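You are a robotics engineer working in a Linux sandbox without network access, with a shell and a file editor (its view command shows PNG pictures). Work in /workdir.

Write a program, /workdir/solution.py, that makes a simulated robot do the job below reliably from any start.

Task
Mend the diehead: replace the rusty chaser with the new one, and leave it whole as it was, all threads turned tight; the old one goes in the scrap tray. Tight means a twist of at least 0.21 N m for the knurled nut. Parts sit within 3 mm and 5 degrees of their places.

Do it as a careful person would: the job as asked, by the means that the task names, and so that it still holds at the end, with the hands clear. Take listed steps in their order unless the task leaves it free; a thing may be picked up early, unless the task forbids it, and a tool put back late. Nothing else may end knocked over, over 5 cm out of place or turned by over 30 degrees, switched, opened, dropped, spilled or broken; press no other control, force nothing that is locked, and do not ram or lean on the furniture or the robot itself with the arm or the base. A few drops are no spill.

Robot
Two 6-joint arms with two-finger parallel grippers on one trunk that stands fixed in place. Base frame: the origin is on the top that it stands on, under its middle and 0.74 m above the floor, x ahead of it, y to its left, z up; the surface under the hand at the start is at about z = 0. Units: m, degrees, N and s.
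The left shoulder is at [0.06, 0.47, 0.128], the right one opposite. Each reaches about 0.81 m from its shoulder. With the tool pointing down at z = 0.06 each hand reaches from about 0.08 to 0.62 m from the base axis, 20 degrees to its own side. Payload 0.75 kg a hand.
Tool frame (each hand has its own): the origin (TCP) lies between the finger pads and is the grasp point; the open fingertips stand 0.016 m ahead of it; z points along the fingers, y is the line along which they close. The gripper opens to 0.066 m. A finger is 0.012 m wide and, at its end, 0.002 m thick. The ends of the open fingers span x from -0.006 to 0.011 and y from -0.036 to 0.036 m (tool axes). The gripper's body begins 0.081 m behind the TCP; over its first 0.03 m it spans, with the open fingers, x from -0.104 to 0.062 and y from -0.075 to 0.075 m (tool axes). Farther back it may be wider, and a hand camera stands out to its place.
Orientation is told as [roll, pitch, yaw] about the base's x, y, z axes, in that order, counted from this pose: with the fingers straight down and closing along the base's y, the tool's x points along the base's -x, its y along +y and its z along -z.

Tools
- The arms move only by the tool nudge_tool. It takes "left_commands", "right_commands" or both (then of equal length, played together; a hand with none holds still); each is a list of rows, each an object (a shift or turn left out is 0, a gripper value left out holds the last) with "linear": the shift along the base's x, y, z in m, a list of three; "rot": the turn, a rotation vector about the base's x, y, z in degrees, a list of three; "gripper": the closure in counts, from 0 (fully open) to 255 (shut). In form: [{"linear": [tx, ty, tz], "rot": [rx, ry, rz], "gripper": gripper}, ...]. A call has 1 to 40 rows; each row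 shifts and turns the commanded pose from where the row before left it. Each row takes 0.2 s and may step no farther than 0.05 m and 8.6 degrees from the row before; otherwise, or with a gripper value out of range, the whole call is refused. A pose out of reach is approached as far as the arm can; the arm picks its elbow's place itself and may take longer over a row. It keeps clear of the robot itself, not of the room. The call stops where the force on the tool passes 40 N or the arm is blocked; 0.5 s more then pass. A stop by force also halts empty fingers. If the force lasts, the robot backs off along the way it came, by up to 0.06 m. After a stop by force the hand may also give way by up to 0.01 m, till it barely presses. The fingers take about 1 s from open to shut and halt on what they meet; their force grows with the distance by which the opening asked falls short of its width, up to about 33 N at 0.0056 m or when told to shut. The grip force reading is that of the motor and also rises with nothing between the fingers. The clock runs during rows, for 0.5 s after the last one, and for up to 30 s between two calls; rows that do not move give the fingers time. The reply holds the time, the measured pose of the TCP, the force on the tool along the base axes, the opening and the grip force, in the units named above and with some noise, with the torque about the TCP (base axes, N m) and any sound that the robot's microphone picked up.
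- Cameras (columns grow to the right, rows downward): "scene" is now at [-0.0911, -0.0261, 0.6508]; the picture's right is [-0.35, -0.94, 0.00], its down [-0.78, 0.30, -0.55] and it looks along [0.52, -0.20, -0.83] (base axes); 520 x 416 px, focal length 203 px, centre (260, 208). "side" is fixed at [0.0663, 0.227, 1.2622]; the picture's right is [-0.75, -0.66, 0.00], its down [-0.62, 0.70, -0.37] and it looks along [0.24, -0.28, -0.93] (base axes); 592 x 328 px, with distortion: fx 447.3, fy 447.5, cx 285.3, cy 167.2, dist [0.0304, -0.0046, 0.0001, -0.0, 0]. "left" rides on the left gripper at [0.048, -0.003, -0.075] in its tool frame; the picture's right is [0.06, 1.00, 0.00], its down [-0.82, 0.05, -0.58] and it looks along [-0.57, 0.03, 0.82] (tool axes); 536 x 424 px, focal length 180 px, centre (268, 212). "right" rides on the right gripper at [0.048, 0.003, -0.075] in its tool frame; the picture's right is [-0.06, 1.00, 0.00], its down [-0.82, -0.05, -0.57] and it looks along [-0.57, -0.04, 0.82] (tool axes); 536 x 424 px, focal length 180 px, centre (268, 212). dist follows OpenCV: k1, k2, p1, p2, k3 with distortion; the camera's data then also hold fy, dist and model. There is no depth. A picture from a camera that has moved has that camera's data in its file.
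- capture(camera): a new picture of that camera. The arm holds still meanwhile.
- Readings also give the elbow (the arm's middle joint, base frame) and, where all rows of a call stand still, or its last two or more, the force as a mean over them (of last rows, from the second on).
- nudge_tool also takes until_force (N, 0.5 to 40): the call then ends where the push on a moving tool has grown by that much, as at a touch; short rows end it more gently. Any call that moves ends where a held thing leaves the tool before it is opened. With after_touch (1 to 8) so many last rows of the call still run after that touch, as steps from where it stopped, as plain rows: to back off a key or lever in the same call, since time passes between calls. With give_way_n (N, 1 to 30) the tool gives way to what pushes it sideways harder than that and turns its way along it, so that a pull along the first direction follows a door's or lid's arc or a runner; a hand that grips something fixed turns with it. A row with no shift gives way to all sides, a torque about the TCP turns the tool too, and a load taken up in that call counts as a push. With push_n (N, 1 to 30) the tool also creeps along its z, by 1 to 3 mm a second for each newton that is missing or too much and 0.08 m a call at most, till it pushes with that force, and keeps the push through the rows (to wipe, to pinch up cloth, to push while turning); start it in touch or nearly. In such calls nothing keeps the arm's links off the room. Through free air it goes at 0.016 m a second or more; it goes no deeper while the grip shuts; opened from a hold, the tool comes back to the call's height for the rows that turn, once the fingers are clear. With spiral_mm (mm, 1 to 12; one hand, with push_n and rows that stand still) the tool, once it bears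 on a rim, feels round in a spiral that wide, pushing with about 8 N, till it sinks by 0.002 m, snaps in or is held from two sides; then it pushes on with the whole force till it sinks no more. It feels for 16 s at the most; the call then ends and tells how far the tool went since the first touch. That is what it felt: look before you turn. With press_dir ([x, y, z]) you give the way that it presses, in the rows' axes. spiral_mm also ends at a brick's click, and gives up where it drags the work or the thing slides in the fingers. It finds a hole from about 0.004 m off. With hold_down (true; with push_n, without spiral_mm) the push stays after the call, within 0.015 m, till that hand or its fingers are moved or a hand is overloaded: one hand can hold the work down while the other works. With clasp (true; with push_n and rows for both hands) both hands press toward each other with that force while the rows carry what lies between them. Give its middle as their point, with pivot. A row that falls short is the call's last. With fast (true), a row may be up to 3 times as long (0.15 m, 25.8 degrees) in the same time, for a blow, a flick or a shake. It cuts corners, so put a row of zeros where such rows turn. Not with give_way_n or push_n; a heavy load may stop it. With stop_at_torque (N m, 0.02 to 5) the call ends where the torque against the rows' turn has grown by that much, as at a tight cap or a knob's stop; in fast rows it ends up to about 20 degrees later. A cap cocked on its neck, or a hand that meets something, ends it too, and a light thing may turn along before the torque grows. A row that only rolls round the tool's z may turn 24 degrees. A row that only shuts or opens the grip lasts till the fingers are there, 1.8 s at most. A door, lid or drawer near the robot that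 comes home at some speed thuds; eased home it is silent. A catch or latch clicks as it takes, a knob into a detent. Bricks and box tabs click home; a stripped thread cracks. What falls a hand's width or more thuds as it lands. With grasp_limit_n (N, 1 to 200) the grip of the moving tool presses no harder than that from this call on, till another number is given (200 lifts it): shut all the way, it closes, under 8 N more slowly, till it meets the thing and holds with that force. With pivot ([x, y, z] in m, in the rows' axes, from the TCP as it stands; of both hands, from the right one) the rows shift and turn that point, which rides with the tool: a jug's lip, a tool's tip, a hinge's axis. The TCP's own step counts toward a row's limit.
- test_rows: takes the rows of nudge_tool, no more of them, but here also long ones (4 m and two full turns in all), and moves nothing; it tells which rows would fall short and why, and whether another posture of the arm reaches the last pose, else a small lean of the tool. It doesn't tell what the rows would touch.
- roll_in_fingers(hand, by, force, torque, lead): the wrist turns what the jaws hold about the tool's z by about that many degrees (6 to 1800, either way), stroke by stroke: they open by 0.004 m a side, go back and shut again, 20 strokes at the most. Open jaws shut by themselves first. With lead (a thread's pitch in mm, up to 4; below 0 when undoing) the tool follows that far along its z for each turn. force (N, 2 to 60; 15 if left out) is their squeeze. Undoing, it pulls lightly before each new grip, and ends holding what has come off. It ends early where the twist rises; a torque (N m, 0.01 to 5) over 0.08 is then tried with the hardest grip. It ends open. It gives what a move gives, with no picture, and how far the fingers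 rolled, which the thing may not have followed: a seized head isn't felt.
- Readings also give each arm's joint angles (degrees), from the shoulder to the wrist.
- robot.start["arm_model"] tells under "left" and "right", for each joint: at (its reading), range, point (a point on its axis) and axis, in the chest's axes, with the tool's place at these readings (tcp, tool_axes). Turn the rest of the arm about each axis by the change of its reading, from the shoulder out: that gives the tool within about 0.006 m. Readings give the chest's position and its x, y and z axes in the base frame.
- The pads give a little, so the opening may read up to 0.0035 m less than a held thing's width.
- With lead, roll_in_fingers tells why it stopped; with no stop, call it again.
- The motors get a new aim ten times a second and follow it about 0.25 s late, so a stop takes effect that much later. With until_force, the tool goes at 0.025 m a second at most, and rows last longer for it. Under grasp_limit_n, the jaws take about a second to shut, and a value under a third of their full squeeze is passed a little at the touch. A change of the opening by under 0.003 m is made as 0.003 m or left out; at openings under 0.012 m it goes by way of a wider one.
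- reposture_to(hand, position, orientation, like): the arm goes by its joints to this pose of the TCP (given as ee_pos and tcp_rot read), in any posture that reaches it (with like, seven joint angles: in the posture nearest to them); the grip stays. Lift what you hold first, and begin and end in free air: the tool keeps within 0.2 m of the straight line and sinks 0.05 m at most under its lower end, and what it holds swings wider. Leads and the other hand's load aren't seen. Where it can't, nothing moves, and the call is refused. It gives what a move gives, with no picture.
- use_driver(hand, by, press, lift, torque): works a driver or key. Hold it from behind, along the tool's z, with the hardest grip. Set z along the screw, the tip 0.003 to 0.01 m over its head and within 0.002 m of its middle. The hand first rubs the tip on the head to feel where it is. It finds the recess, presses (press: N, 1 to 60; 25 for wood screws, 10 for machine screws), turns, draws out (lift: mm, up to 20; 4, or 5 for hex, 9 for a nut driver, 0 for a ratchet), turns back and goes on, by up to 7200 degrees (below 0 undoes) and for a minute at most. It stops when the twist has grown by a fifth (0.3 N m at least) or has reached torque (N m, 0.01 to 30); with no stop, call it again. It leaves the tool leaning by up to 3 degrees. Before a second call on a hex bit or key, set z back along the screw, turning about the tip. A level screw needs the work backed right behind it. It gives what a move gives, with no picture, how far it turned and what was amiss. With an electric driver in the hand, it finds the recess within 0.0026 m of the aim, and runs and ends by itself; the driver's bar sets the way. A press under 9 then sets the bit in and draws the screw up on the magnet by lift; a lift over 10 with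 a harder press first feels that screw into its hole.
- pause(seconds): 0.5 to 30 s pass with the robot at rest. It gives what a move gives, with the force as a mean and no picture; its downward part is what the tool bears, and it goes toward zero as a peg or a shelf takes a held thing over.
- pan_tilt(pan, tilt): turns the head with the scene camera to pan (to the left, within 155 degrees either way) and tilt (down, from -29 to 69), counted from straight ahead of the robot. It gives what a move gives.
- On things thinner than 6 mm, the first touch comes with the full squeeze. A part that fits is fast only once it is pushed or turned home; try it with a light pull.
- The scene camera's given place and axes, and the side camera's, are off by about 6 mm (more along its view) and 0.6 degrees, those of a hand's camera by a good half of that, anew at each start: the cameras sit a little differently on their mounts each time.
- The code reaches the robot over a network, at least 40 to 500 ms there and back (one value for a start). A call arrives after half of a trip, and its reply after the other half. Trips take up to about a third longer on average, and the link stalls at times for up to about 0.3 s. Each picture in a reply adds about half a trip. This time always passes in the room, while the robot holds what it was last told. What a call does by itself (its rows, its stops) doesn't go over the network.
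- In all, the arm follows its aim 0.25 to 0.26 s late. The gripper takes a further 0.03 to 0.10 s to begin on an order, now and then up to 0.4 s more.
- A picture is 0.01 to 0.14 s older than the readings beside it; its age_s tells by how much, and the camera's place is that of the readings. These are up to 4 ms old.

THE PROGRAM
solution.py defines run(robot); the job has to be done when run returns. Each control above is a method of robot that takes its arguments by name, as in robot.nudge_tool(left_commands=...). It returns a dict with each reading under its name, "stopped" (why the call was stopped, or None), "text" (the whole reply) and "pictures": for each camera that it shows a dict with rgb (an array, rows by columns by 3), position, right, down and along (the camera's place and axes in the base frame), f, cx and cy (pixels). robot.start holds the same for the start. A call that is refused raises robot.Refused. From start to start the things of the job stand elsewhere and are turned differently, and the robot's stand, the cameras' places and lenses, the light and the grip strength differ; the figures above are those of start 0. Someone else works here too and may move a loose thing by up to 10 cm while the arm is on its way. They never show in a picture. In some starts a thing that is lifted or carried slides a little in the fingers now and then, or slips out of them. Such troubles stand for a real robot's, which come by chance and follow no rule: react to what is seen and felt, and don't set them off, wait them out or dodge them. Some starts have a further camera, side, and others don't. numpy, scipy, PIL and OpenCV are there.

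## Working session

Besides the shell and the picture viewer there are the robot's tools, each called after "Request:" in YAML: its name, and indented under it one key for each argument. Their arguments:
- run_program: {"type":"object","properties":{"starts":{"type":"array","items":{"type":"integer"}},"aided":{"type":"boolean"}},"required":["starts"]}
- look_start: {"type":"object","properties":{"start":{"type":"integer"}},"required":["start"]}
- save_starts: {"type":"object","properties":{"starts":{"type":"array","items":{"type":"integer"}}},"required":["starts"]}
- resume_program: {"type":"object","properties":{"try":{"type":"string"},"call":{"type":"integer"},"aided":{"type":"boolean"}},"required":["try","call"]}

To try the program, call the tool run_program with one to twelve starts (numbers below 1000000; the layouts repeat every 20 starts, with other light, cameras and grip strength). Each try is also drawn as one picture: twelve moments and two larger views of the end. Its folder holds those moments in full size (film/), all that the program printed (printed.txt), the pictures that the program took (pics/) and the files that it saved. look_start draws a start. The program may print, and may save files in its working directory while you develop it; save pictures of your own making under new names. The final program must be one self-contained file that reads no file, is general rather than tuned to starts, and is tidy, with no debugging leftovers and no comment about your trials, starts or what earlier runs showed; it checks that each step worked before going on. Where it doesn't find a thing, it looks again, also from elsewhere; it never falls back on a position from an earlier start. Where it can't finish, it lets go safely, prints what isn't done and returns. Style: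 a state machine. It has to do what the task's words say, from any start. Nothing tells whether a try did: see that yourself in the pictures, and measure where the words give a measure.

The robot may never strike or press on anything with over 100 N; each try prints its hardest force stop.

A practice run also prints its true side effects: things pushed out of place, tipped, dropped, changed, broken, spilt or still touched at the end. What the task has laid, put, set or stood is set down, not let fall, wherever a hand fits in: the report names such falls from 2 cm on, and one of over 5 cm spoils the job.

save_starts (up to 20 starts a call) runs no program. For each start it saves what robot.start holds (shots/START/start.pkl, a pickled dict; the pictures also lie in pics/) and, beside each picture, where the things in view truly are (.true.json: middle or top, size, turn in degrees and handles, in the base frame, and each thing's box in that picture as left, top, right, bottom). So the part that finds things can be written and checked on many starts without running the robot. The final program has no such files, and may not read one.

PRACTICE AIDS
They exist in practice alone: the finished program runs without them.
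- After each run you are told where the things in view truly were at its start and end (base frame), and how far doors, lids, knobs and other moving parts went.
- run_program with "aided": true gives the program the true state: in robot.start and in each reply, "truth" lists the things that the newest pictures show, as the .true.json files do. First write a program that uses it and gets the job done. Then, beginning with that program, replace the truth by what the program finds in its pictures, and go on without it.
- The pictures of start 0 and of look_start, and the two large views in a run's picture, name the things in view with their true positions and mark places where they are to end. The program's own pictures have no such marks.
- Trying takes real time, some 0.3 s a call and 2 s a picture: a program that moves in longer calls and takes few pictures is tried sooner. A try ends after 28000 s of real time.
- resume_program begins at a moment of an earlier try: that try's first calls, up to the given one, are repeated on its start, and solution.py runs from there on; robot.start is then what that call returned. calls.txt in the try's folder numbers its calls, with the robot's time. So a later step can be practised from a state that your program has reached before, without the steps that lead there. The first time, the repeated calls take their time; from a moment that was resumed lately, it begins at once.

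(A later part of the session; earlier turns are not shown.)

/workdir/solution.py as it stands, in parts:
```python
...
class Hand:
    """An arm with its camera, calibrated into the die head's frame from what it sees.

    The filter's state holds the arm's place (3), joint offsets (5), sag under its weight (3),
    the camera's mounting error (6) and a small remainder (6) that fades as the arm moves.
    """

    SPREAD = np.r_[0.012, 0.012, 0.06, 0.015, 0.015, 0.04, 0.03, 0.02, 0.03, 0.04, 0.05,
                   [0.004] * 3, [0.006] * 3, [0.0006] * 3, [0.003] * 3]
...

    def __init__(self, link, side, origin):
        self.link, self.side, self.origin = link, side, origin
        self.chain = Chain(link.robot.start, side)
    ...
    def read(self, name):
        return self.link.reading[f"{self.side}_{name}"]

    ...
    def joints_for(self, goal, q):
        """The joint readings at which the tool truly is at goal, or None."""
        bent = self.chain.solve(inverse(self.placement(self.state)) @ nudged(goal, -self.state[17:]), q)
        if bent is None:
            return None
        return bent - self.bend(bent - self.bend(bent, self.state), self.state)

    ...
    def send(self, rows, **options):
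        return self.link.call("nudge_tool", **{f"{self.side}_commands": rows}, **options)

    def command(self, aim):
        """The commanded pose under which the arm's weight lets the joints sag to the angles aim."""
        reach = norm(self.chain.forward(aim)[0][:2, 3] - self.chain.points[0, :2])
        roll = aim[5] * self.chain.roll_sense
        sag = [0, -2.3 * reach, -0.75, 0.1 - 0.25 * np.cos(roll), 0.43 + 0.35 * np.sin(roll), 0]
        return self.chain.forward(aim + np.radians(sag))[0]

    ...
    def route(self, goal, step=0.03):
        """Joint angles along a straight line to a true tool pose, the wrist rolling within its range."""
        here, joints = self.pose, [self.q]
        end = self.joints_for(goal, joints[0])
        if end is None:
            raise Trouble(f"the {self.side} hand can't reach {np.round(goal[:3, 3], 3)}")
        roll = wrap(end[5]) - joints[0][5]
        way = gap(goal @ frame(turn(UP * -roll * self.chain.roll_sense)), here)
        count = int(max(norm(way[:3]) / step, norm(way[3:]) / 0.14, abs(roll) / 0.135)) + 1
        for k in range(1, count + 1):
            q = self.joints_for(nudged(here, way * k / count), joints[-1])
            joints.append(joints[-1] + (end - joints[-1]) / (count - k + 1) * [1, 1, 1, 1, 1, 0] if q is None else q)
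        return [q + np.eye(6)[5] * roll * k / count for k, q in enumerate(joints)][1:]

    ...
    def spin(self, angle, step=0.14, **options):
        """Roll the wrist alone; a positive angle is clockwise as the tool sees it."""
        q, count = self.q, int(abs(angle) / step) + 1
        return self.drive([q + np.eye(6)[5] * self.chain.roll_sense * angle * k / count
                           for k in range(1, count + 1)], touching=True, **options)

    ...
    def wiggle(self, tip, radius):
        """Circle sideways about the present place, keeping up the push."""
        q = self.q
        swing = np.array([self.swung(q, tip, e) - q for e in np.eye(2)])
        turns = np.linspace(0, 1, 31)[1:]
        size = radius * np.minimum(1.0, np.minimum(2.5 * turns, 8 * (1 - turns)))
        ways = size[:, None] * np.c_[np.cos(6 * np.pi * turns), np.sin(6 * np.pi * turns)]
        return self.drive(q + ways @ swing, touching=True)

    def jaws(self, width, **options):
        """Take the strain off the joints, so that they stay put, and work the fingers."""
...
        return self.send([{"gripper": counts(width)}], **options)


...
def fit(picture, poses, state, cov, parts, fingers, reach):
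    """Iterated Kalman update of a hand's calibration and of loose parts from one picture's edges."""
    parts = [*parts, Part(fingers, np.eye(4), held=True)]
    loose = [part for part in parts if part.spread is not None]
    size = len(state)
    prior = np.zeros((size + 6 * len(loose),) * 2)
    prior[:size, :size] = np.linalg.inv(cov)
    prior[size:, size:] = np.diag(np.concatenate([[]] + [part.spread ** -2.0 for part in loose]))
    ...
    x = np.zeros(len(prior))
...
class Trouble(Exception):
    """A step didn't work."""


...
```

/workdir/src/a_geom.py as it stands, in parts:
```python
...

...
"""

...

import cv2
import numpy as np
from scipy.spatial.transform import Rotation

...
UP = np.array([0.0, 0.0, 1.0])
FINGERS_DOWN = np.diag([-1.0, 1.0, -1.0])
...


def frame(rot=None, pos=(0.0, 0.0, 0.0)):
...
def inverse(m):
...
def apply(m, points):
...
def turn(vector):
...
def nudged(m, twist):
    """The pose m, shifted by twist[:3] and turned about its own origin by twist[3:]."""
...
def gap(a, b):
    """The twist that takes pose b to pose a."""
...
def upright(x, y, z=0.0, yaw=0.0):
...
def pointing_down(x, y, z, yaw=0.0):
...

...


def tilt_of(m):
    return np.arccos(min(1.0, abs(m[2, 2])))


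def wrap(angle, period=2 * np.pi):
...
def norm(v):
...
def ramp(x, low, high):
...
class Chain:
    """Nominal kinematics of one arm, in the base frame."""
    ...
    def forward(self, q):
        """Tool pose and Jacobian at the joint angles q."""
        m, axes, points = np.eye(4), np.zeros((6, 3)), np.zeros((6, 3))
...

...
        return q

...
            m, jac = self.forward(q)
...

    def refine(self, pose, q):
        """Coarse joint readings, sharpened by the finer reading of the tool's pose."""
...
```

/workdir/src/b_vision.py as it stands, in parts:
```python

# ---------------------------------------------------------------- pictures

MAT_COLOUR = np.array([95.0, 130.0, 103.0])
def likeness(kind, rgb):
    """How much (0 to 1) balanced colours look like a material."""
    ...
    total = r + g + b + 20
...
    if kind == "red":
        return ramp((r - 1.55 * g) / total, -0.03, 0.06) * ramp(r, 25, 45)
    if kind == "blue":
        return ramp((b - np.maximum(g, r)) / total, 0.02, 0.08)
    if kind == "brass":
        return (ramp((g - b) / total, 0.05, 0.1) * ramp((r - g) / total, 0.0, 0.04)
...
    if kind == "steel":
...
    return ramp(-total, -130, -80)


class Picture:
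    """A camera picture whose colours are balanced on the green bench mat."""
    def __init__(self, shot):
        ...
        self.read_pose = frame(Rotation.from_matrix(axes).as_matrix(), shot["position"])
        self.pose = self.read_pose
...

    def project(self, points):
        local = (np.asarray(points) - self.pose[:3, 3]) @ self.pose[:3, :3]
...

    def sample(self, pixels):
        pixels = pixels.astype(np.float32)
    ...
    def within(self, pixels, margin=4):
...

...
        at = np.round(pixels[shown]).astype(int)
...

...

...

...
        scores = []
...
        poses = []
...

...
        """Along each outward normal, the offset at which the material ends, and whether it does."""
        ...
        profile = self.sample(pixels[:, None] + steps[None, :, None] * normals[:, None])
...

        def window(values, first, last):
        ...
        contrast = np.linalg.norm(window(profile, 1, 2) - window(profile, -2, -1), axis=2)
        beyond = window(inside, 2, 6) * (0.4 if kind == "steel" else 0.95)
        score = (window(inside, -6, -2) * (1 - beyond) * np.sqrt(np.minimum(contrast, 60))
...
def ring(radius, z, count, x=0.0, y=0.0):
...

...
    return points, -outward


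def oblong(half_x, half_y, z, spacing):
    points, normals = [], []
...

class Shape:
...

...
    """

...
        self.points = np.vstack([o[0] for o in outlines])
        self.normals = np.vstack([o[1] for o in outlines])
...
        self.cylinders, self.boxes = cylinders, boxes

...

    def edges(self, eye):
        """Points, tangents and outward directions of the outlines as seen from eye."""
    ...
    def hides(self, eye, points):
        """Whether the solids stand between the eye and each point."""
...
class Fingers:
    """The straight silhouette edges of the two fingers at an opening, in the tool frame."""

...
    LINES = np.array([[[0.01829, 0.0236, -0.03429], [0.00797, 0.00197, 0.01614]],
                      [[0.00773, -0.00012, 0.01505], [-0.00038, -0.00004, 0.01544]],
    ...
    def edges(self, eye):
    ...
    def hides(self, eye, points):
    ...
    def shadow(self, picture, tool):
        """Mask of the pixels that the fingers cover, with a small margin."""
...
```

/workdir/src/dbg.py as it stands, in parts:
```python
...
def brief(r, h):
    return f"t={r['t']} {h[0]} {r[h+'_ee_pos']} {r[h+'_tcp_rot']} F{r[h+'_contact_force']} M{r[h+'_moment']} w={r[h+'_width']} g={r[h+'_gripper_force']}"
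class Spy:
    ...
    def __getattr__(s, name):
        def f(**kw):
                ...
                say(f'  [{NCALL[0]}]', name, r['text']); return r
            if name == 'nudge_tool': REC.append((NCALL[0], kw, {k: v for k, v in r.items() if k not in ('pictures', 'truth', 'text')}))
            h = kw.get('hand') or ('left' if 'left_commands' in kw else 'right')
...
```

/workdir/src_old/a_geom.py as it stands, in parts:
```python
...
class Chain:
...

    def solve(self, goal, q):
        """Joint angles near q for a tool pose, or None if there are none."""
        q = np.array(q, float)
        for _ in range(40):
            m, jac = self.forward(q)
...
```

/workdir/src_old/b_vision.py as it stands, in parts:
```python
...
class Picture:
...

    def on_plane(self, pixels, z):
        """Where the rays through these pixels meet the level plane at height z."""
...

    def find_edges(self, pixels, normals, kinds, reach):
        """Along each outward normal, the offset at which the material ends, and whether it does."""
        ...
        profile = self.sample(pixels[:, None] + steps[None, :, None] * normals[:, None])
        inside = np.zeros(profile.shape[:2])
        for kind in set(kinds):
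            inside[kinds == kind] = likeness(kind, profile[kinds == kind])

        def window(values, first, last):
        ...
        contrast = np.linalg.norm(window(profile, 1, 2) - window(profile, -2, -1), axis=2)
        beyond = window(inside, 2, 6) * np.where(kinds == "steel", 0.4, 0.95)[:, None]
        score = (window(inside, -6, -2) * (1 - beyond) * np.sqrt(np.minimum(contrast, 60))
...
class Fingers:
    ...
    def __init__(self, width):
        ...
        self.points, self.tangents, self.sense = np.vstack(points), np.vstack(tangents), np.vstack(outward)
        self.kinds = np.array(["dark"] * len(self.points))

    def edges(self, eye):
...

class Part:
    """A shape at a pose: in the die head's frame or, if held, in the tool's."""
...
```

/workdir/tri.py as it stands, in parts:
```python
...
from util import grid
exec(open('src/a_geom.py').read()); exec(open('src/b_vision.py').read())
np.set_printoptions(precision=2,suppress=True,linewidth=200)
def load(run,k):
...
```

View /workdir/v/a.png

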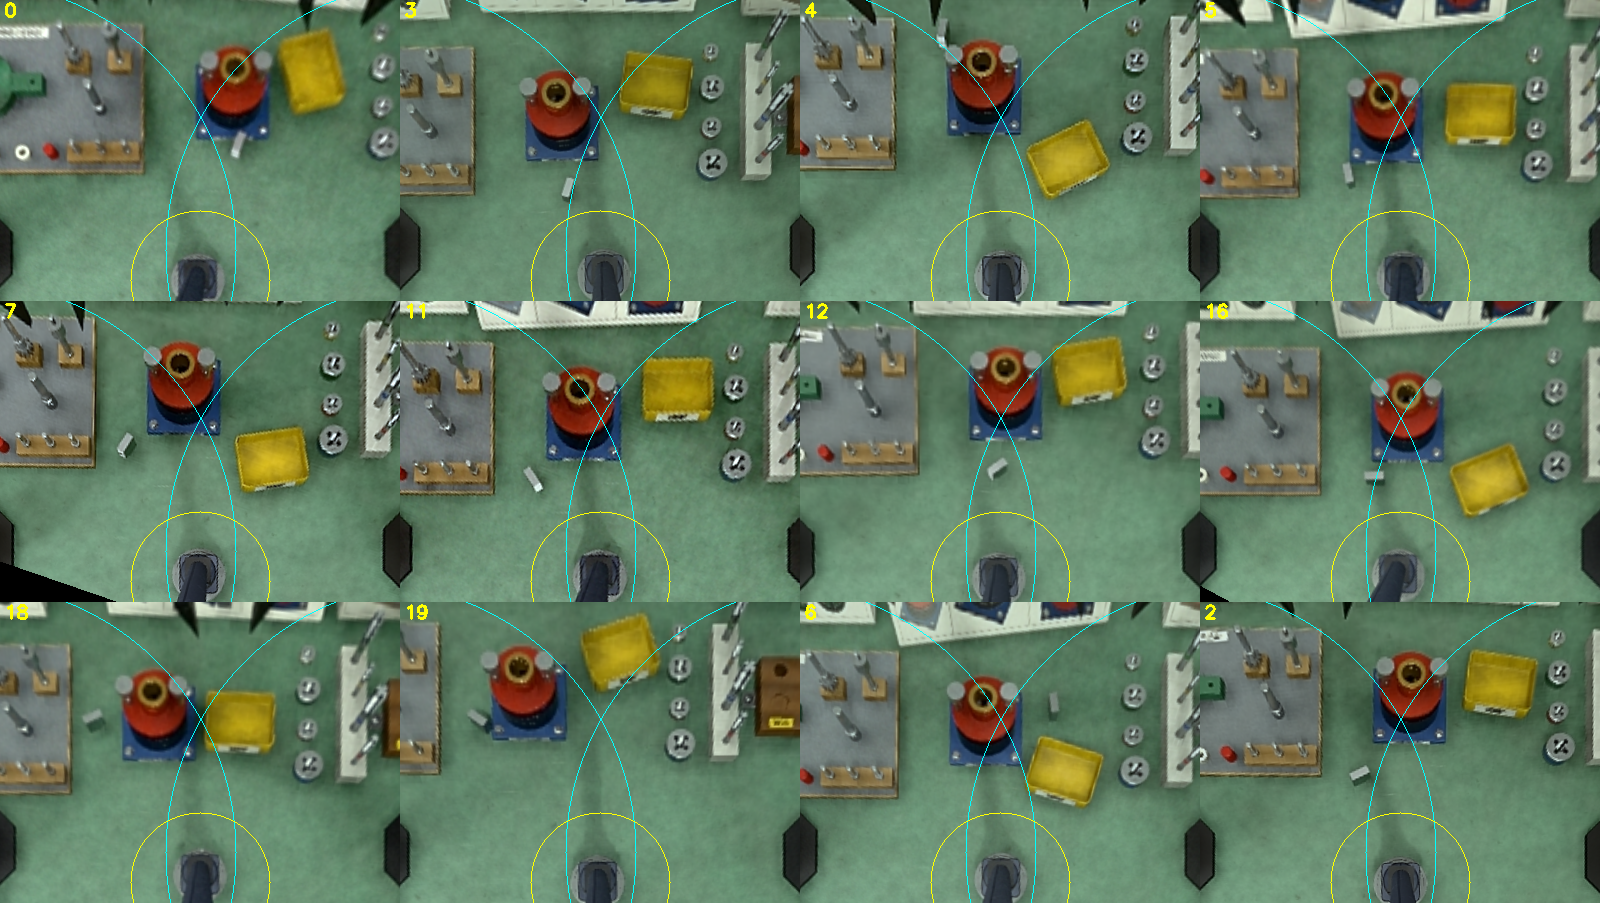

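```bash
cd /workdir && cp -r src src_old && python3 - <<'EOF'
s=open('src/a_geom.py').read()
s=s.replace('''import cv2
import numpy as np
''','''"""Mend the die head: swap its rusty chaser for the new one and put it together again.

Each hand calibrates itself against the die head with its own camera. All poses are 4 x 4
matrices in the die head's frame (origin on the bench under its middle, the studs on the
y axis) unless said otherwise. Lengths are in metres, angles in radians.
"""

from collections import Counter

import cv2
import numpy as np
''')
s=s.replace('''FINGERS_DOWN = np.diag([-1.0, 1.0, -1.0])
''','''FINGERS_DOWN = np.diag([-1.0, 1.0, -1.0])
FINGERTIPS = 0.0155
''')
s=s.replace('''def tilt_of(m):''','''def heading(vector):
    return np.arctan2(vector[1], vector[0])


def tilt_of(m):''')
s=s.replace('''    def solve(self, goal, q):
        """Joint angles near q for a tool pose, or None if there are none."""
        q = np.array(q, float)
''','''    def guess(self, goal):
        """Joint angles with the elbow up that face a tool pose."""
        swing = wrap(heading(goal[:3, 3] - self.points[0]) - heading(self.points[4] - self.points[0]))
        q = np.array([self.at[0] + swing * self.axes[0, 2], 0.4, 1.3, 0.0, 1.5, 0.0])
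        q[5] = self.roll_sense * heading(self.forward(q)[0][:3, :3].T @ goal[:3, 0])
        return q

    def solve(self, goal, q=None):
        """Joint angles (near q, if given) for a tool pose, or None if there are none."""
        q = self.guess(goal) if q is None else np.array(q, float)
''').replace("for _ in range(40):","for _ in range(25):")
open('src/a_geom.py','w').write(s)

s=open('src/b_vision.py').read()
a=s.index('    if kind == "red":'); b=s.index("class Picture")
s=s[:a]+'''    green, blue = g / (r + 1), b / (r + 1)
    if kind == "red":
        return ramp((r - 1.55 * g) / total, -0.03, 0.06) * ramp(r, 25, 45)
    if kind == "blue":
        return ramp((b - np.maximum(g, r)) / total, 0.02, 0.08)
    if kind == "brass":
        return (ramp((g - b) / total, 0.05, 0.1) * ramp((r - g) / total, 0.0, 0.04)
                * ramp(green, 0.45, 0.6) * ramp(total, 150, 230))
    if kind == "rust":
        return ramp(-green, -0.82, -0.7) * ramp(green - blue, 0.06, 0.14) * ramp(r, 35, 55)
    if kind == "yellow":
        return ramp(green - blue, 0.3, 0.45) * ramp(-green, -1.15, -1.02) * ramp(r, 35, 60)
    if kind == "steel":
        return ramp(-(abs(r - g) + abs(g - b)) / total, -0.09, -0.045) * ramp(total, 100, 160)
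    if kind == "mat":
        hue = np.hypot(r / (g + 1) - MAT_COLOUR[0] / MAT_COLOUR[1], b / (g + 1) - MAT_COLOUR[2] / MAT_COLOUR[1])
        return ramp(-hue, -0.2, -0.12) * ramp(g, 35, 55)
    return ramp(-total, -130, -80)


'''+s[b:]
s=s.replace('''        self.pose = self.read_pose

''','''        self.pose = self.read_pose
        self.covered = np.zeros(rgb.shape[:2], bool)

''')
a=s.index("    def on_plane("); b=s.index("    def sample(")
s=s[:a]+s[b:]
s=s.replace('''    def find_edges(self''','''    def shows(self, pixels):
        """Whether the pixels lie in the picture and clear of the fingers."""
        shown = self.within(pixels)
        at = np.round(pixels[shown]).astype(int)
        shown[shown] = ~self.covered[at[:, 1], at[:, 0]]
        return shown

    def material(self, kind, points):
        """How much each point of a grid looks like a material; 0 where it is out of sight."""
        pixels = self.project(points)
        return likeness(kind, self.sample(pixels)) * self.shows(pixels)

    def fitness(self, shape, pose, margin):
        """How clearly (up to 1) the shape's material ends at its outline, if it stands at pose."""
        inside, outside = self.material(shape.kind, apply(pose, shape.borders(margin))).mean(axis=1)
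        return inside - outside

    def search(self, shape, centre, radius, floor=0.0, cell=0.0015):
        """The likeliest upright poses of a shape that stands at the height floor, best first."""
        steps = np.arange(-radius - shape.radius, radius + shape.radius, cell)
        x, y = np.meshgrid(centre[0] + steps, centre[1] + steps)
        seen = self.material(shape.kind, np.dstack([x, y, np.full_like(x, floor + shape.points[0, 2])]))
        seen = cv2.GaussianBlur(seen.astype(np.float32), (0, 0), 0.6)
        margin = 0.03 * shape.radius + 1.4 * cell
        half = int((shape.radius + margin) / cell) + 2
        yaws = np.arange(0, shape.period, 1.5 * cell / shape.radius) if shape.period else [0.0]
        scores = []
        for yaw in yaws:
            stencil = np.zeros((2 * half + 1,) * 2, np.float32)
            for sign, border in zip((1, -1), apply(upright(0, 0, 0, yaw), shape.borders(margin))):
                at = np.round(border[:, :2] / cell).astype(int) + half
                np.add.at(stencil, (at[:, 1], at[:, 0]), sign / len(border))
            scores.append(cv2.filter2D(seen, -1, stencil, borderType=cv2.BORDER_CONSTANT))
        best, score = np.argmax(scores, axis=0), np.max(scores, axis=0)
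        score[np.hypot(x - centre[0], y - centre[1]) > radius] = 0
        poses = []
        while len(poses) < 4 and score.max() > 0.4:
            at = np.unravel_index(score.argmax(), score.shape)
            poses.append(upright(x[at], y[at], floor, yaws[best[at]]))
            score[np.hypot(x - x[at], y - y[at]) < 1.5 * shape.radius] = 0
        return poses

    def find_edges(self''')
s=s.replace("def find_edges(self, pixels, normals, kinds, reach):","def find_edges(self, pixels, normals, kind, reach):")
s=s.replace('''        inside = np.zeros(profile.shape[:2])
        for kind in set(kinds):
            inside[kinds == kind] = likeness(kind, profile[kinds == kind])
''','''        inside = likeness(kind, profile)
''').replace('''np.where(kinds == "steel", 0.4, 0.95)[:, None]''','''(0.4 if kind == "steel" else 0.95)''')
s=s.replace('''def oblong(''','''def hole(*where):
    points, outward = ring(*where)
    return points, -outward


def oblong(''')
a=s.index("class Shape:"); b=s.index("    def edges(self, eye):")
s=s[:a]+'''class Shape:
    """Level outlines of one material that a camera can find, and the upright solids that hide things.

    An outline is (points, outward normals, depth); where the wall under it faces the camera,
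    its silhouette lies lower by that depth. The shape looks the same again after a turn of
    period, or is round if that is 0.
    """

    def __init__(self, kind, height, period, outlines, cylinders=(), boxes=()):
        self.kind, self.height, self.period = kind, height, period
        self.points = np.vstack([o[0] for o in outlines])
        self.normals = np.vstack([o[1] for o in outlines])
        self.depths = np.concatenate([[o[2]] * len(o[0]) for o in outlines])
        self.radius = np.linalg.norm(self.points[:, :2], axis=1).max()
        self.cylinders, self.boxes = cylinders, boxes

    def borders(self, margin):
        """Points just inside and just outside the outlines."""
        return np.array([self.points - margin * self.normals, self.points + margin * self.normals])

'''+s[b:]
s=s.replace('''        self.kinds = np.array(["dark"] * len(self.points))
''','').replace('''    LINES = np.array(''','''    kind = "dark"
    LINES = np.array(''')
s=s[:s.index("class Part:")].rstrip()+"\n"
open('src/b_vision.py','w').write(s)
EOF
cat > src/b2_shapes.py <<'EOF'


class Grip:
    """How a part is held: its width there, the opening to come with, the tool's place and its headings."""

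    def __init__(self, width, opening, height, along, yaws):
        self.width, self.opening, self.height, self.along = width, opening, height, along
        self.yaws = np.radians(yaws)

    def tool(self, yaw, lean=0.0):
        """The tool's pose in the part's frame, leaning about the line between the fingertips."""
        pads = upright(0, 0, 0, yaw) @ pointing_down(self.along, 0, self.height - 0.01)
        return pads @ frame(turn((0, lean, 0))) @ frame(None, (0, 0, -0.01))


class Part:
    """A shape at a pose: in the die head's frame or, while a hand holds it, in the tool's."""

    def __init__(self, name, shape, grip=None, seat=None, seated=False, entry=0.0):
        self.name, self.shape, self.grip = name, shape, grip
        self.seat, self.seated, self.entry = seat, seated, entry
        self.pose = seat if seated else None
        self.hand = None
        self.shown = self.matched = 0

    @property
    def place(self):
        """Its pose in the die head's frame, held or not."""
        return self.hand.pose @ self.pose if self.hand else self.pose

    @property
    def recognised(self):
        """Whether most of its outline was found in the last picture."""
        return self.matched > max(0.55 * self.shown, 0.2 * len(self.shape.points))


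def chaser_shape(kind, depth):
    return Shape(kind, 0.03, np.pi, [(*oblong(0.018, 0.007, 0.03, 0.001), depth)],
                 boxes=[((-0.0178, -0.0068, 0), (0.0178, 0.0068, 0.0298))])


BODY = Shape("blue", 0.074, np.pi / 2, [(*oblong(0.0718, 0.0718, 0.0093, 0.005), 0.0093)],
             cylinders=[(0, 0, 0.057, 0.009, 0.046)])
COVER = Shape("red", 0.021, np.pi, [(*ring(0.0581, 0.0051, 100), 0.0042),
                                    (*hole(0.0045, 0.0055, 16, 0, 0.045), 0.005),
                                    (*hole(0.0045, 0.0055, 16, 0, -0.045), 0.005)],
              cylinders=[(0, 0, 0.026, 0.0, 0.021)])
GUIDE = Shape("brass", 0.028, 0, [(*ring(0.025, 0.0277, 50), 0.0), (*hole(0.017, 0.0277, 36), 0.0)],
              cylinders=[(0, 0, 0.0245, 0.018, 0.0275)])
NUT = Shape("steel", 0.04, 0, [(*ring(0.015, 0.04, 40), 0.0)],
            cylinders=[(0, 0, 0.0148, 0.026, 0.0398), (0, 0, 0.009, 0.0, 0.03)])
TRAY = Shape("yellow", 0.03, np.pi, [(*oblong(0.065, 0.05, 0.03, 0.005), 0.0)])
NEW_CHASER, RUSTY_CHASER = chaser_shape("steel", 0.0), chaser_shape("rust", 0.015)

GUIDE_GRIP = Grip(0.05, 0.066, 0.036, 0.001, (90, -90))
COVER_GRIP = Grip(0.052, 0.066, 0.025, 0.001, (90, -90))
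NUT_GRIP = Grip(0.03, 0.048, 0.036, 0.0, range(0, 360, 30))
CHASER_GRIP = Grip(0.014, 0.03, 0.035, 0.003, (180, 0))

# A chaser's x axis points out of the die head, so its teeth are on its -x end.
SLOTS = [upright(0, 0, 0, np.radians(yaw)) @ upright(0.034, 0, 0.03) for yaw in (45, 135, 225, 315)]

# How far a part may be from where it is thought to be: shifts, then turns.
ON_BENCH = np.array([0.005, 0.005, 0.0, 0.0, 0.0, 0.1])
ON_STUD = np.array([0.0, 0.0, 0.003, 0.0, 0.0, 0.0])
IN_SEAT = np.array([0.0015, 0.0015, 0.003, 0.02, 0.02, 0.02])
IN_HAND = np.array([0.002, 0.0004, 0.004, 0.005, 0.06, 0.01])
EOF
cat > src/c_hand.py <<'EOF'


def fit(picture, poses, state, cov, parts, spreads, fingers, reach):
    """Iterated Kalman update of a hand's calibration and of loose parts from one picture's edges.

    poses gives the tool's and the camera's pose for a state; spreads tells which parts are loose.
    """
    loose, size = list(spreads), len(state)
    prior = np.zeros((size + 6 * len(loose),) * 2)
    prior[:size, :size] = np.linalg.inv(cov)
    prior[size:, size:] = np.diag(np.concatenate([[]] + [(spreads[part] + 1e-6) ** -2.0 for part in loose]))
    first = [part.pose for part in loose]
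    x, information = np.zeros(len(prior)), prior
    for reach in [reach] * (2 if reach > 8 else 1) + [r for r in (16, 10, 6, 4, 2.5) if r < reach] + [2, 2]:
        tool, picture.pose = poses(state + x[:size])
        bumped = [poses(state + x[:size] + 1e-5 * e) for e in np.eye(size)]
        by_tool = np.array([gap(t, tool) for t, _ in bumped]).T / 1e-5
        by_camera = np.array([gap(c, picture.pose) for _, c in bumped]).T / 1e-5
        picture.covered = fingers.shape.shadow(picture, tool)
        placed = {part: tool @ part.pose if part.hand else part.pose for part in parts}
        blocks = []
        for part, place in [*placed.items(), (fingers, tool)]:
            points, slope, offsets = match(picture, part, place, None if part is fingers else placed, reach)
            jac = np.zeros((len(points), len(x)))
            jac[:, :size] = -np.c_[slope, np.cross(points - picture.pose[:3, 3], slope)] @ by_camera
            if part.hand or part is fingers:
                jac[:, :size] += np.c_[slope, np.cross(points - tool[:3, 3], slope)] @ by_tool
            if part in loose:
                axes = tool[:3, :3] if part.hand else np.eye(3)
                column = size + 6 * loose.index(part)
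                jac[:, column:column + 6] = np.c_[slope @ axes, np.cross(points - place[:3, 3], slope) @ axes]
            blocks.append((jac, offsets, np.full(len(offsets), 2.0 if part is fingers else 0.8)))
        jac, offsets, noise = (np.concatenate(b) for b in zip(*blocks))
        step = np.zeros(len(x))
        for scale in (1.0, 0.6, 0.35, 0.25, 0.2):
            cut = max(0.4, reach * scale)
            weight = 1 / (1 + ((offsets - jac @ step) / cut) ** 2) / (noise * max(1.0, cut)) ** 2
            information = jac.T @ (weight[:, None] * jac) + prior
            step = np.linalg.solve(information, jac.T @ (weight * offsets) - prior @ x)
        x += step
        for k, part in enumerate(loose):
            part.pose = nudged(first[k], x[size + 6 * k:size + 6 * k + 6])
    picture.pose = poses(state + x[:size])[1]
    return state + x[:size], np.linalg.inv(information)[:size, :size]


def match(picture, part, place, occluders, reach):
    """The outline points whose edge is found, how their pixels move with them, and how far off the edge is."""
    eye = picture.pose[:3, 3]
    points, tangents, outward = part.shape.edges(apply(inverse(place), eye))
    points, tangents, outward = apply(place, points), tangents @ place[:3, :3].T, outward @ place[:3, :3].T
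    pixels = picture.project(points)
    normals = (picture.project(points + 1e-4 * tangents) - pixels)[:, ::-1] * (1, -1)
    normals *= np.sign(((picture.project(points + 1e-4 * outward) - pixels) * normals).sum(1))[:, None]
    normals /= np.linalg.norm(normals, axis=1)[:, None] + 1e-12
    shown = picture.within(pixels) if occluders is None else picture.shows(pixels)
    for other, where in (occluders or {}).items():
        shown &= ~other.shape.hides(apply(inverse(where), eye), apply(inverse(where), points + 3e-4 * outward))
    offsets, found = np.zeros(len(points)), shown.copy()
    if shown.any():
        offsets[shown], found[shown] = picture.find_edges(pixels[shown], normals[shown], part.shape.kind, reach)
    part.shown, part.matched = int(shown.sum()), int((found & (np.abs(offsets) < 1.0)).sum())
    slope = np.stack([((picture.project(points + 1e-6 * e) - pixels) * normals).sum(1) / 1e-6
                      for e in np.eye(3)], axis=1)
    return points[found], slope[found], offsets[found]


# ---------------------------------------------------------------- one calibrated hand

class Trouble(Exception):
    """A step didn't work."""


class Link:
    """The robot's controls, its newest readings and the die head's pose in the base frame."""

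    def __init__(self, robot):
        self.robot, self.reading, self.origin = robot, robot.start, np.eye(4)

    def call(self, name, **arguments):
        try:
            self.reading = getattr(self.robot, name)(**arguments)
        except self.robot.Refused as refusal:
            raise Trouble(f"a call was refused: {refusal}") from refusal
        return self.reading

    def capture(self, camera):
        return Picture(self.robot.capture(camera=camera)["pictures"][camera])


class Hand:
    """An arm with its camera, calibrated into the die head's frame from what it sees.

    The filter's state holds the arm's place (3), joint offsets (5), sag under its weight (3),
    the camera's mounting error (6) and a small remainder (6) that fades as the arm moves.
    """

    SPREAD = np.r_[0.012, 0.012, 0.06, 0.015, 0.015, 0.04, 0.03, 0.02, 0.03, 0.04, 0.05,
                   [0.004] * 3, [0.006] * 3, [0.0006] * 3, [0.003] * 3]
    DEAD_BAND = np.radians([0.1, 0.7, 0.22, 0.2, 0.17, 0.12])
    WAIST, SHOULDER, ELBOW, FOREARM, WRIST, ROLL = np.eye(6)

    def __init__(self, link, side):
        self.link, self.side = link, side
        self.chain = Chain(link.robot.start, side)
        self.mounts = []
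        self.aim = self.last_look = self.q
        self.forget()

    def forget(self):
        self.state, self.cov = np.zeros(len(self.SPREAD)), np.diag(self.SPREAD ** 2)

    # ---- readings

    def read(self, name):
        return self.link.reading[f"{self.side}_{name}"]

    @property
    def read_pose(self):
        rot = Rotation.from_euler("xyz", self.read("tcp_rot"), degrees=True).as_matrix()
        return frame(rot @ FINGERS_DOWN, self.read("ee_pos"))

    @property
    def q(self):
        return self.chain.refine(self.read_pose, np.radians(self.read("joint angles"))[Chain.JOINTS])

    @property
    def pose(self):
        return self.tool_at(self.q)

    @property
    def roll(self):
        return self.q[5] * self.chain.roll_sense

    @property
    def shoulder(self):
        return apply(inverse(self.link.origin), self.chain.points[0])

    def grips(self, width):
        return -0.0045 < self.read("width") - width < 0.0025 and self.read("gripper_force") > 5

    # ---- calibrated kinematics

    def placement(self, state):
        foot = self.chain.points[0]
        return inverse(self.link.origin) @ frame(turn(UP * state[2]), foot + (*state[:2], 0)) @ frame(None, -foot)

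    def bend(self, q, state):
        m, jac = self.chain.forward(q)
        lever = -(jac[2] + np.cross(jac[3:].T, -0.1 * m[:3, 2])[:, 2])
        return np.r_[0, state[3:8]] + lever * np.r_[0, state[8:10], 0, state[10], 0]

    def tool_at(self, q, state=None):
        state = self.state if state is None else state
        return nudged(self.placement(state) @ self.chain.forward(q + self.bend(q, state))[0], state[17:])

    def joints_for(self, goal, near=None):
        """The joint readings at which the tool truly is at goal, or None."""
        bent = self.chain.solve(inverse(self.placement(self.state)) @ nudged(goal, -self.state[17:]), near)
        if bent is None:
            return None
        q = bent - self.bend(bent - self.bend(bent, self.state), self.state)
        return np.r_[q[:5], wrap(q[5])] if near is None else q

    def strain(self, goal):
        """How awkward a tool pose is for the arm: 0 if easy, infinite if it can't be held."""
        q = self.joints_for(goal)
        if q is None or q[2] < 0.36 or np.any(np.abs(q - self.chain.limits.mean(1)) > np.ptp(self.chain.limits, 1) / 2 - 0.06):
            return np.inf
        body = self.link.origin @ goal @ frame(None, (-0.02, 0, -0.1))
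        pole = body[:3, :3].T @ -np.r_[body[:2, 3], 0]
        if abs(pole[0]) < 0.115 and abs(pole[1]) < 0.105:
            return np.inf
        return float(ramp(-q[2], -1.1, -0.3) + 0.3 * ramp(abs(q[5]), 2.3, 3.0))

    def within_reach(self, goal):
        """The tool pose, drawn in towards an easy place and rolled as far as needed to be held."""
        easy = self.shoulder + 0.35 * self.link.origin[:3, :3].T @ (0.8, -0.6 * np.sign(self.chain.points[0, 1]), 0)
        for share in np.linspace(0, 1, 26):
            drawn = nudged(goal, np.r_[share * (easy - goal[:3, 3])[:2], 0, 0, 0, 0])
            for roll in (0.0, 0.35):
                if self.strain(drawn @ upright(0, 0, 0, roll)) < np.inf:
                    return drawn @ upright(0, 0, 0, roll)
        raise Trouble(f"the {self.side} hand can't get near {np.round(goal[:3, 3], 3)}")

    def rolled(self, goal, roll):
        """The tool pose, turned about its z till the wrist stands at that roll."""
        return goal @ upright(0, 0, 0, roll - self.reachable(goal)[5] * self.chain.roll_sense)

    def reachable(self, goal):
        q = self.joints_for(goal)
        if q is None:
            raise Trouble(f"the {self.side} hand can't reach {np.round(goal[:3, 3], 3)}")
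        return q

    # ---- seeing

    def capture(self):
        """A picture, posed by the present calibration."""
        picture = self.link.capture(self.side)
        self.mounts.append(inverse(self.read_pose) @ picture.read_pose)
        picture.mount = frame(Rotation.from_matrix([m[:3, :3] for m in self.mounts]).mean().as_matrix(),
                              np.median([m[:3, 3] for m in self.mounts], axis=0))
        picture.q = self.chain.refine(picture.read_pose @ inverse(picture.mount), self.q)
        keep = np.ones(len(self.state))
        keep[17:] = 0.9 * np.exp(-norm(picture.q - self.last_look) / 0.5)
        self.last_look = picture.q
        self.state = self.state * keep
        self.cov = self.cov * np.outer(keep, keep) + np.diag((1 - keep ** 2) * self.SPREAD ** 2)
        tool, picture.pose = self.poses(picture, self.state)
        picture.covered = Fingers(self.read("width")).shadow(picture, tool)
        return picture

    def poses(self, picture, state):
        tool = self.tool_at(picture.q, state)
        return tool, tool @ nudged(picture.mount, state[11:17])

    def align(self, picture, point, seen_at):
        """Correct the calibration roughly, given where a known point seems to be."""
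        def pixel(state):
            picture.pose = self.poses(picture, state)[1]
            return picture.project(point)

        target, first = picture.project(seen_at), pixel(self.state)
        slope = np.array([pixel(self.state + 1e-5 * e) - first for e in np.eye(len(self.state))]).T / 1e-5
        gain = self.cov @ slope.T @ np.linalg.inv(slope @ self.cov @ slope.T + 25 * np.eye(2))
        self.state, self.cov = self.state + gain @ (target - first), self.cov - gain @ slope @ self.cov

    def study(self, picture, parts, spreads, reach):
        """Fit the calibration, and the poses of the parts that have a spread, to the picture's edges."""
        fingers = Part("fingers", Fingers(self.read("width")))
        self.state, self.cov = fit(picture, lambda state: self.poses(picture, state), self.state, self.cov,
                                   parts, spreads, fingers, reach)

    # ---- moving

    def send(self, rows, **options):
        return self.link.call("nudge_tool", **{f"{self.side}_commands": rows}, **options)

    def command(self, aim):
        """The commanded pose under which the arm's weight lets the joints sag to the angles aim."""
        reach = norm(self.chain.forward(aim)[0][:2, 3] - self.chain.points[0, :2])
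        roll = aim[5] * self.chain.roll_sense
        sag = [0, -2.3 * reach, -0.75, (0.1 - 0.25 * np.cos(roll)) * self.chain.roll_sense, 0.43 + 0.35 * np.sin(roll), 0]
        return self.chain.forward(aim + np.radians(sag))[0]

    def drive(self, joints, rest=1, opening=None, touching=False, slacken=False, **options):
        """Go through joint angles, leading each joint by its friction's dead band; tell if it was stopped.

        In free air the friction's state is taken anew from where the joints come to rest, and a
        stop is a trouble. In touch with something the command stays ahead of them, and presses.
        """
        start = q = self.q
        lag = np.where(slacken, 0.0, self.aim - q)
        commanded, rows = self.command(self.aim), []
        for goal in joints:
            moves = np.abs(goal - q) > 3e-4
            lag = np.where(moves, np.sign(goal - q) * self.DEAD_BAND, lag)
            q = np.where(moves, goal, q)
            target = self.command(q + lag)
            step = gap(target, commanded)
            for left in range(int(max(norm(step[:3]) / 0.048, norm(step[3:]) / 0.146)) + 1, 0, -1):
                step = gap(target, commanded) / left
                shift, rot = np.round(step[:3], 4), np.round(np.degrees(step[3:]), 1)
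                rows.append({"linear": shift.tolist(), "rot": rot.tolist()})
                commanded = nudged(commanded, np.r_[shift, np.radians(rot)])
        rows += [{"linear": [0.0, 0.0, 0.0]}] * rest
        if opening is not None:
            rows = [{**row, "gripper": counts(opening)} for row in rows]
        stopped = None
        for first in range(0, len(rows), 40):
            stopped = stopped or self.send(rows[first:first + 40], **options)["stopped"]
        now = self.q
        self.aim = now if stopped else q + lag
        if not stopped and not touching:
            slid = (np.abs(now - start) > 0.002) & (np.abs(q - start) > 3e-4)
            self.aim = now + np.clip(np.where(slid, lag, self.aim - now), -self.DEAD_BAND, self.DEAD_BAND)
        if stopped and not touching:
            raise Trouble(f"the {self.side} hand was stopped: {stopped}")
        return bool(stopped)

    def move(self, goal, step=0.03, **options):
        """A straight line to a tool pose, with the wrist rolling the way that its range allows."""
        here, joints, end = self.pose, [self.q], self.reachable(goal)
        roll = np.clip(end[5], *(self.chain.limits[5] * 0.985)) - joints[0][5]
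        way = gap(goal @ upright(0, 0, 0, (joints[0][5] - end[5]) * self.chain.roll_sense), here)
        count = int(max(norm(way[:3]) / step, norm(way[3:]) / 0.14, abs(roll) / 0.135)) + 1
        for k in range(1, count + 1):
            q = self.joints_for(nudged(here, way * k / count), joints[-1])
            joints.append(joints[-1] + (end - joints[-1]) * (1 - self.ROLL) / (count - k + 1) if q is None else q)
        return self.drive([q + self.ROLL * roll * k / count for k, q in enumerate(joints)][1:], **options)

    def spin(self, angle, **options):
        """Roll the wrist alone; a positive angle is clockwise as the tool sees it."""
        start, count = np.where(self.ROLL, self.aim, self.q), int(abs(angle) / 0.14) + 1
        return self.drive([start + self.ROLL * self.chain.roll_sense * angle * k / count
                           for k in range(1, count + 1)], touching=True, **options)

    def slopes(self, q, tip):
        """How each joint shifts the point tip of the tool."""
        here = apply(self.tool_at(q), tip)
        return np.array([apply(self.tool_at(q + 1e-4 * e), tip) - here for e in np.eye(6)]).T / 1e-4

    def sideways(self, q, tip, shift):
        """The turn of waist and wrist that shifts the point tip that far in x and y."""
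        pair = np.array([self.WAIST, self.WRIST])
        return np.linalg.solve(self.slopes(q, tip)[:2] @ pair.T, shift) @ pair

    def downward(self, q, tip, depth):
        """The turn of the shoulder that sinks the point tip that far."""
        return -self.SHOULDER * depth / self.slopes(q, tip)[2, 1]

    def dip(self, tip, depth):
        """Sink (or rise) by the shoulder alone, so that the other joints stay where they were set."""
        q, count = self.q, int(abs(depth) / 0.002) + 1
        way = self.downward(q, tip, depth)
        self.drive([q + way * k / count for k in range(1, count + 1)], rest=2, touching=True, slacken=True)

    def wiggle(self, tip, radius):
        """Circle sideways about the present place, keeping up the push."""
        q = self.q
        share = np.linspace(0, 1, 31)[1:, None]
        size = radius * np.minimum(1.0, np.minimum(2.5 * share, 8 * (1 - share)))
        circles = size * np.c_[np.cos(6 * np.pi * share), np.sin(6 * np.pi * share)]
        self.drive(q + circles @ [self.sideways(q, tip, e) for e in np.eye(2)], touching=True)

    def settle(self, goal, tip=(0.0, 0.0, 0.0), tolerance=0.0008, height=0.0018, lean=0.015):
        """Small corrections till the point tip of the tool rests at its place at goal, or nearly."""
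        for tries in range(24):
            slack = 1 + max(0, tries - 10) / 10
            error = apply(goal, tip) - apply(self.pose, tip)
            if abs(error[2]) > slack * height or norm(gap(goal, self.pose)[3:]) > slack * lean or norm(error[:2]) > 0.004:
                self.move(goal)
            elif norm(error[:2]) > slack * tolerance:
                q = self.q
                step = self.sideways(q, tip, error[:2])
                step *= np.abs(step) * np.linalg.norm(self.slopes(q, tip), axis=0) > 0.6 * tolerance
                self.drive([q + 0.7 * step], slacken=step == 0)
            else:
                return
        if norm(apply(goal, tip) - apply(self.pose, tip)) > 0.005:
            raise Trouble(f"the {self.side} hand doesn't get to its place")

    def jaws(self, opening):
        """Take the strain off the joints, so that they stay put, and work the fingers."""
        self.drive([self.q], rest=0, touching=True, slacken=True)
        self.send([{"gripper": counts(opening)}])


def counts(opening):
    return int(np.clip(round(255 * (1 - opening / 0.066)), 0, 255))
EOF
python3 - <<'EOF'
import pickle,numpy as np
exec(open('/workdir/src/a_geom.py').read())
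np.set_printoptions(precision=3,suppress=True,linewidth=200)
s=pickle.load(open('/workdir/shots/0/start.pkl','rb'))
for side in('left','right'):
    c=Chain(s,side); print(c.axes,np.degrees(c.at),np.degrees(c.limits).T)
    for g in (pointing_down(0.33,0,0.1,2.0),pointing_down(0.05,0.22*np.sign(c.points[0,1]),0.03,-1.0)):
        print(np.degrees(c.guess(g)),np.degrees(c.solve(g)))
EOF
```

```text
[[ 0.     0.    -1.   ]
 [ 0.804  0.594  0.   ]
 [ 0.804  0.594  0.   ]
 [-0.579  0.784 -0.225]
 [ 0.804  0.594 -0.   ]
 [ 0.011 -0.014  1.   ]] [ 53.53  25.56  51.43   0.01 104.04  53.18] [[-175. -104.    2. -175. -105. -175.]
 [ 175.   70.  178.  175.  126.  175.]]
[ 60.128  22.918  74.485   0.     85.944 174.667] [ 60.118  41.174  51.632  -0.001  87.157 174.666]
[92.309 22.918 74.485  0.    85.944 35.014] [ 92.303  -5.786 138.238   0.035  47.591  34.94 ]
[[ 0.     0.     1.   ]
 [-0.765  0.644  0.   ]
 [-0.765  0.644  0.   ]
 [ 0.643  0.763  0.062]
 [-0.765  0.644  0.004]
 [-0.013 -0.01  -1.   ]] [49.9   3.83 82.63  0.23 94.45 49.59] [[-175. -104.    2. -175. -105. -175.]
 [ 175.   70.  178.  175.  126.  175.]]
[ 60.129  22.918  74.485   0.     85.944 -54.556] [ 60.144  41.183  51.617  -0.036  87.224 -54.494]
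[ 92.31   22.918  74.485   0.     85.944 149.515] [ 92.316  -5.806 138.299   0.034  47.468 149.542]
```

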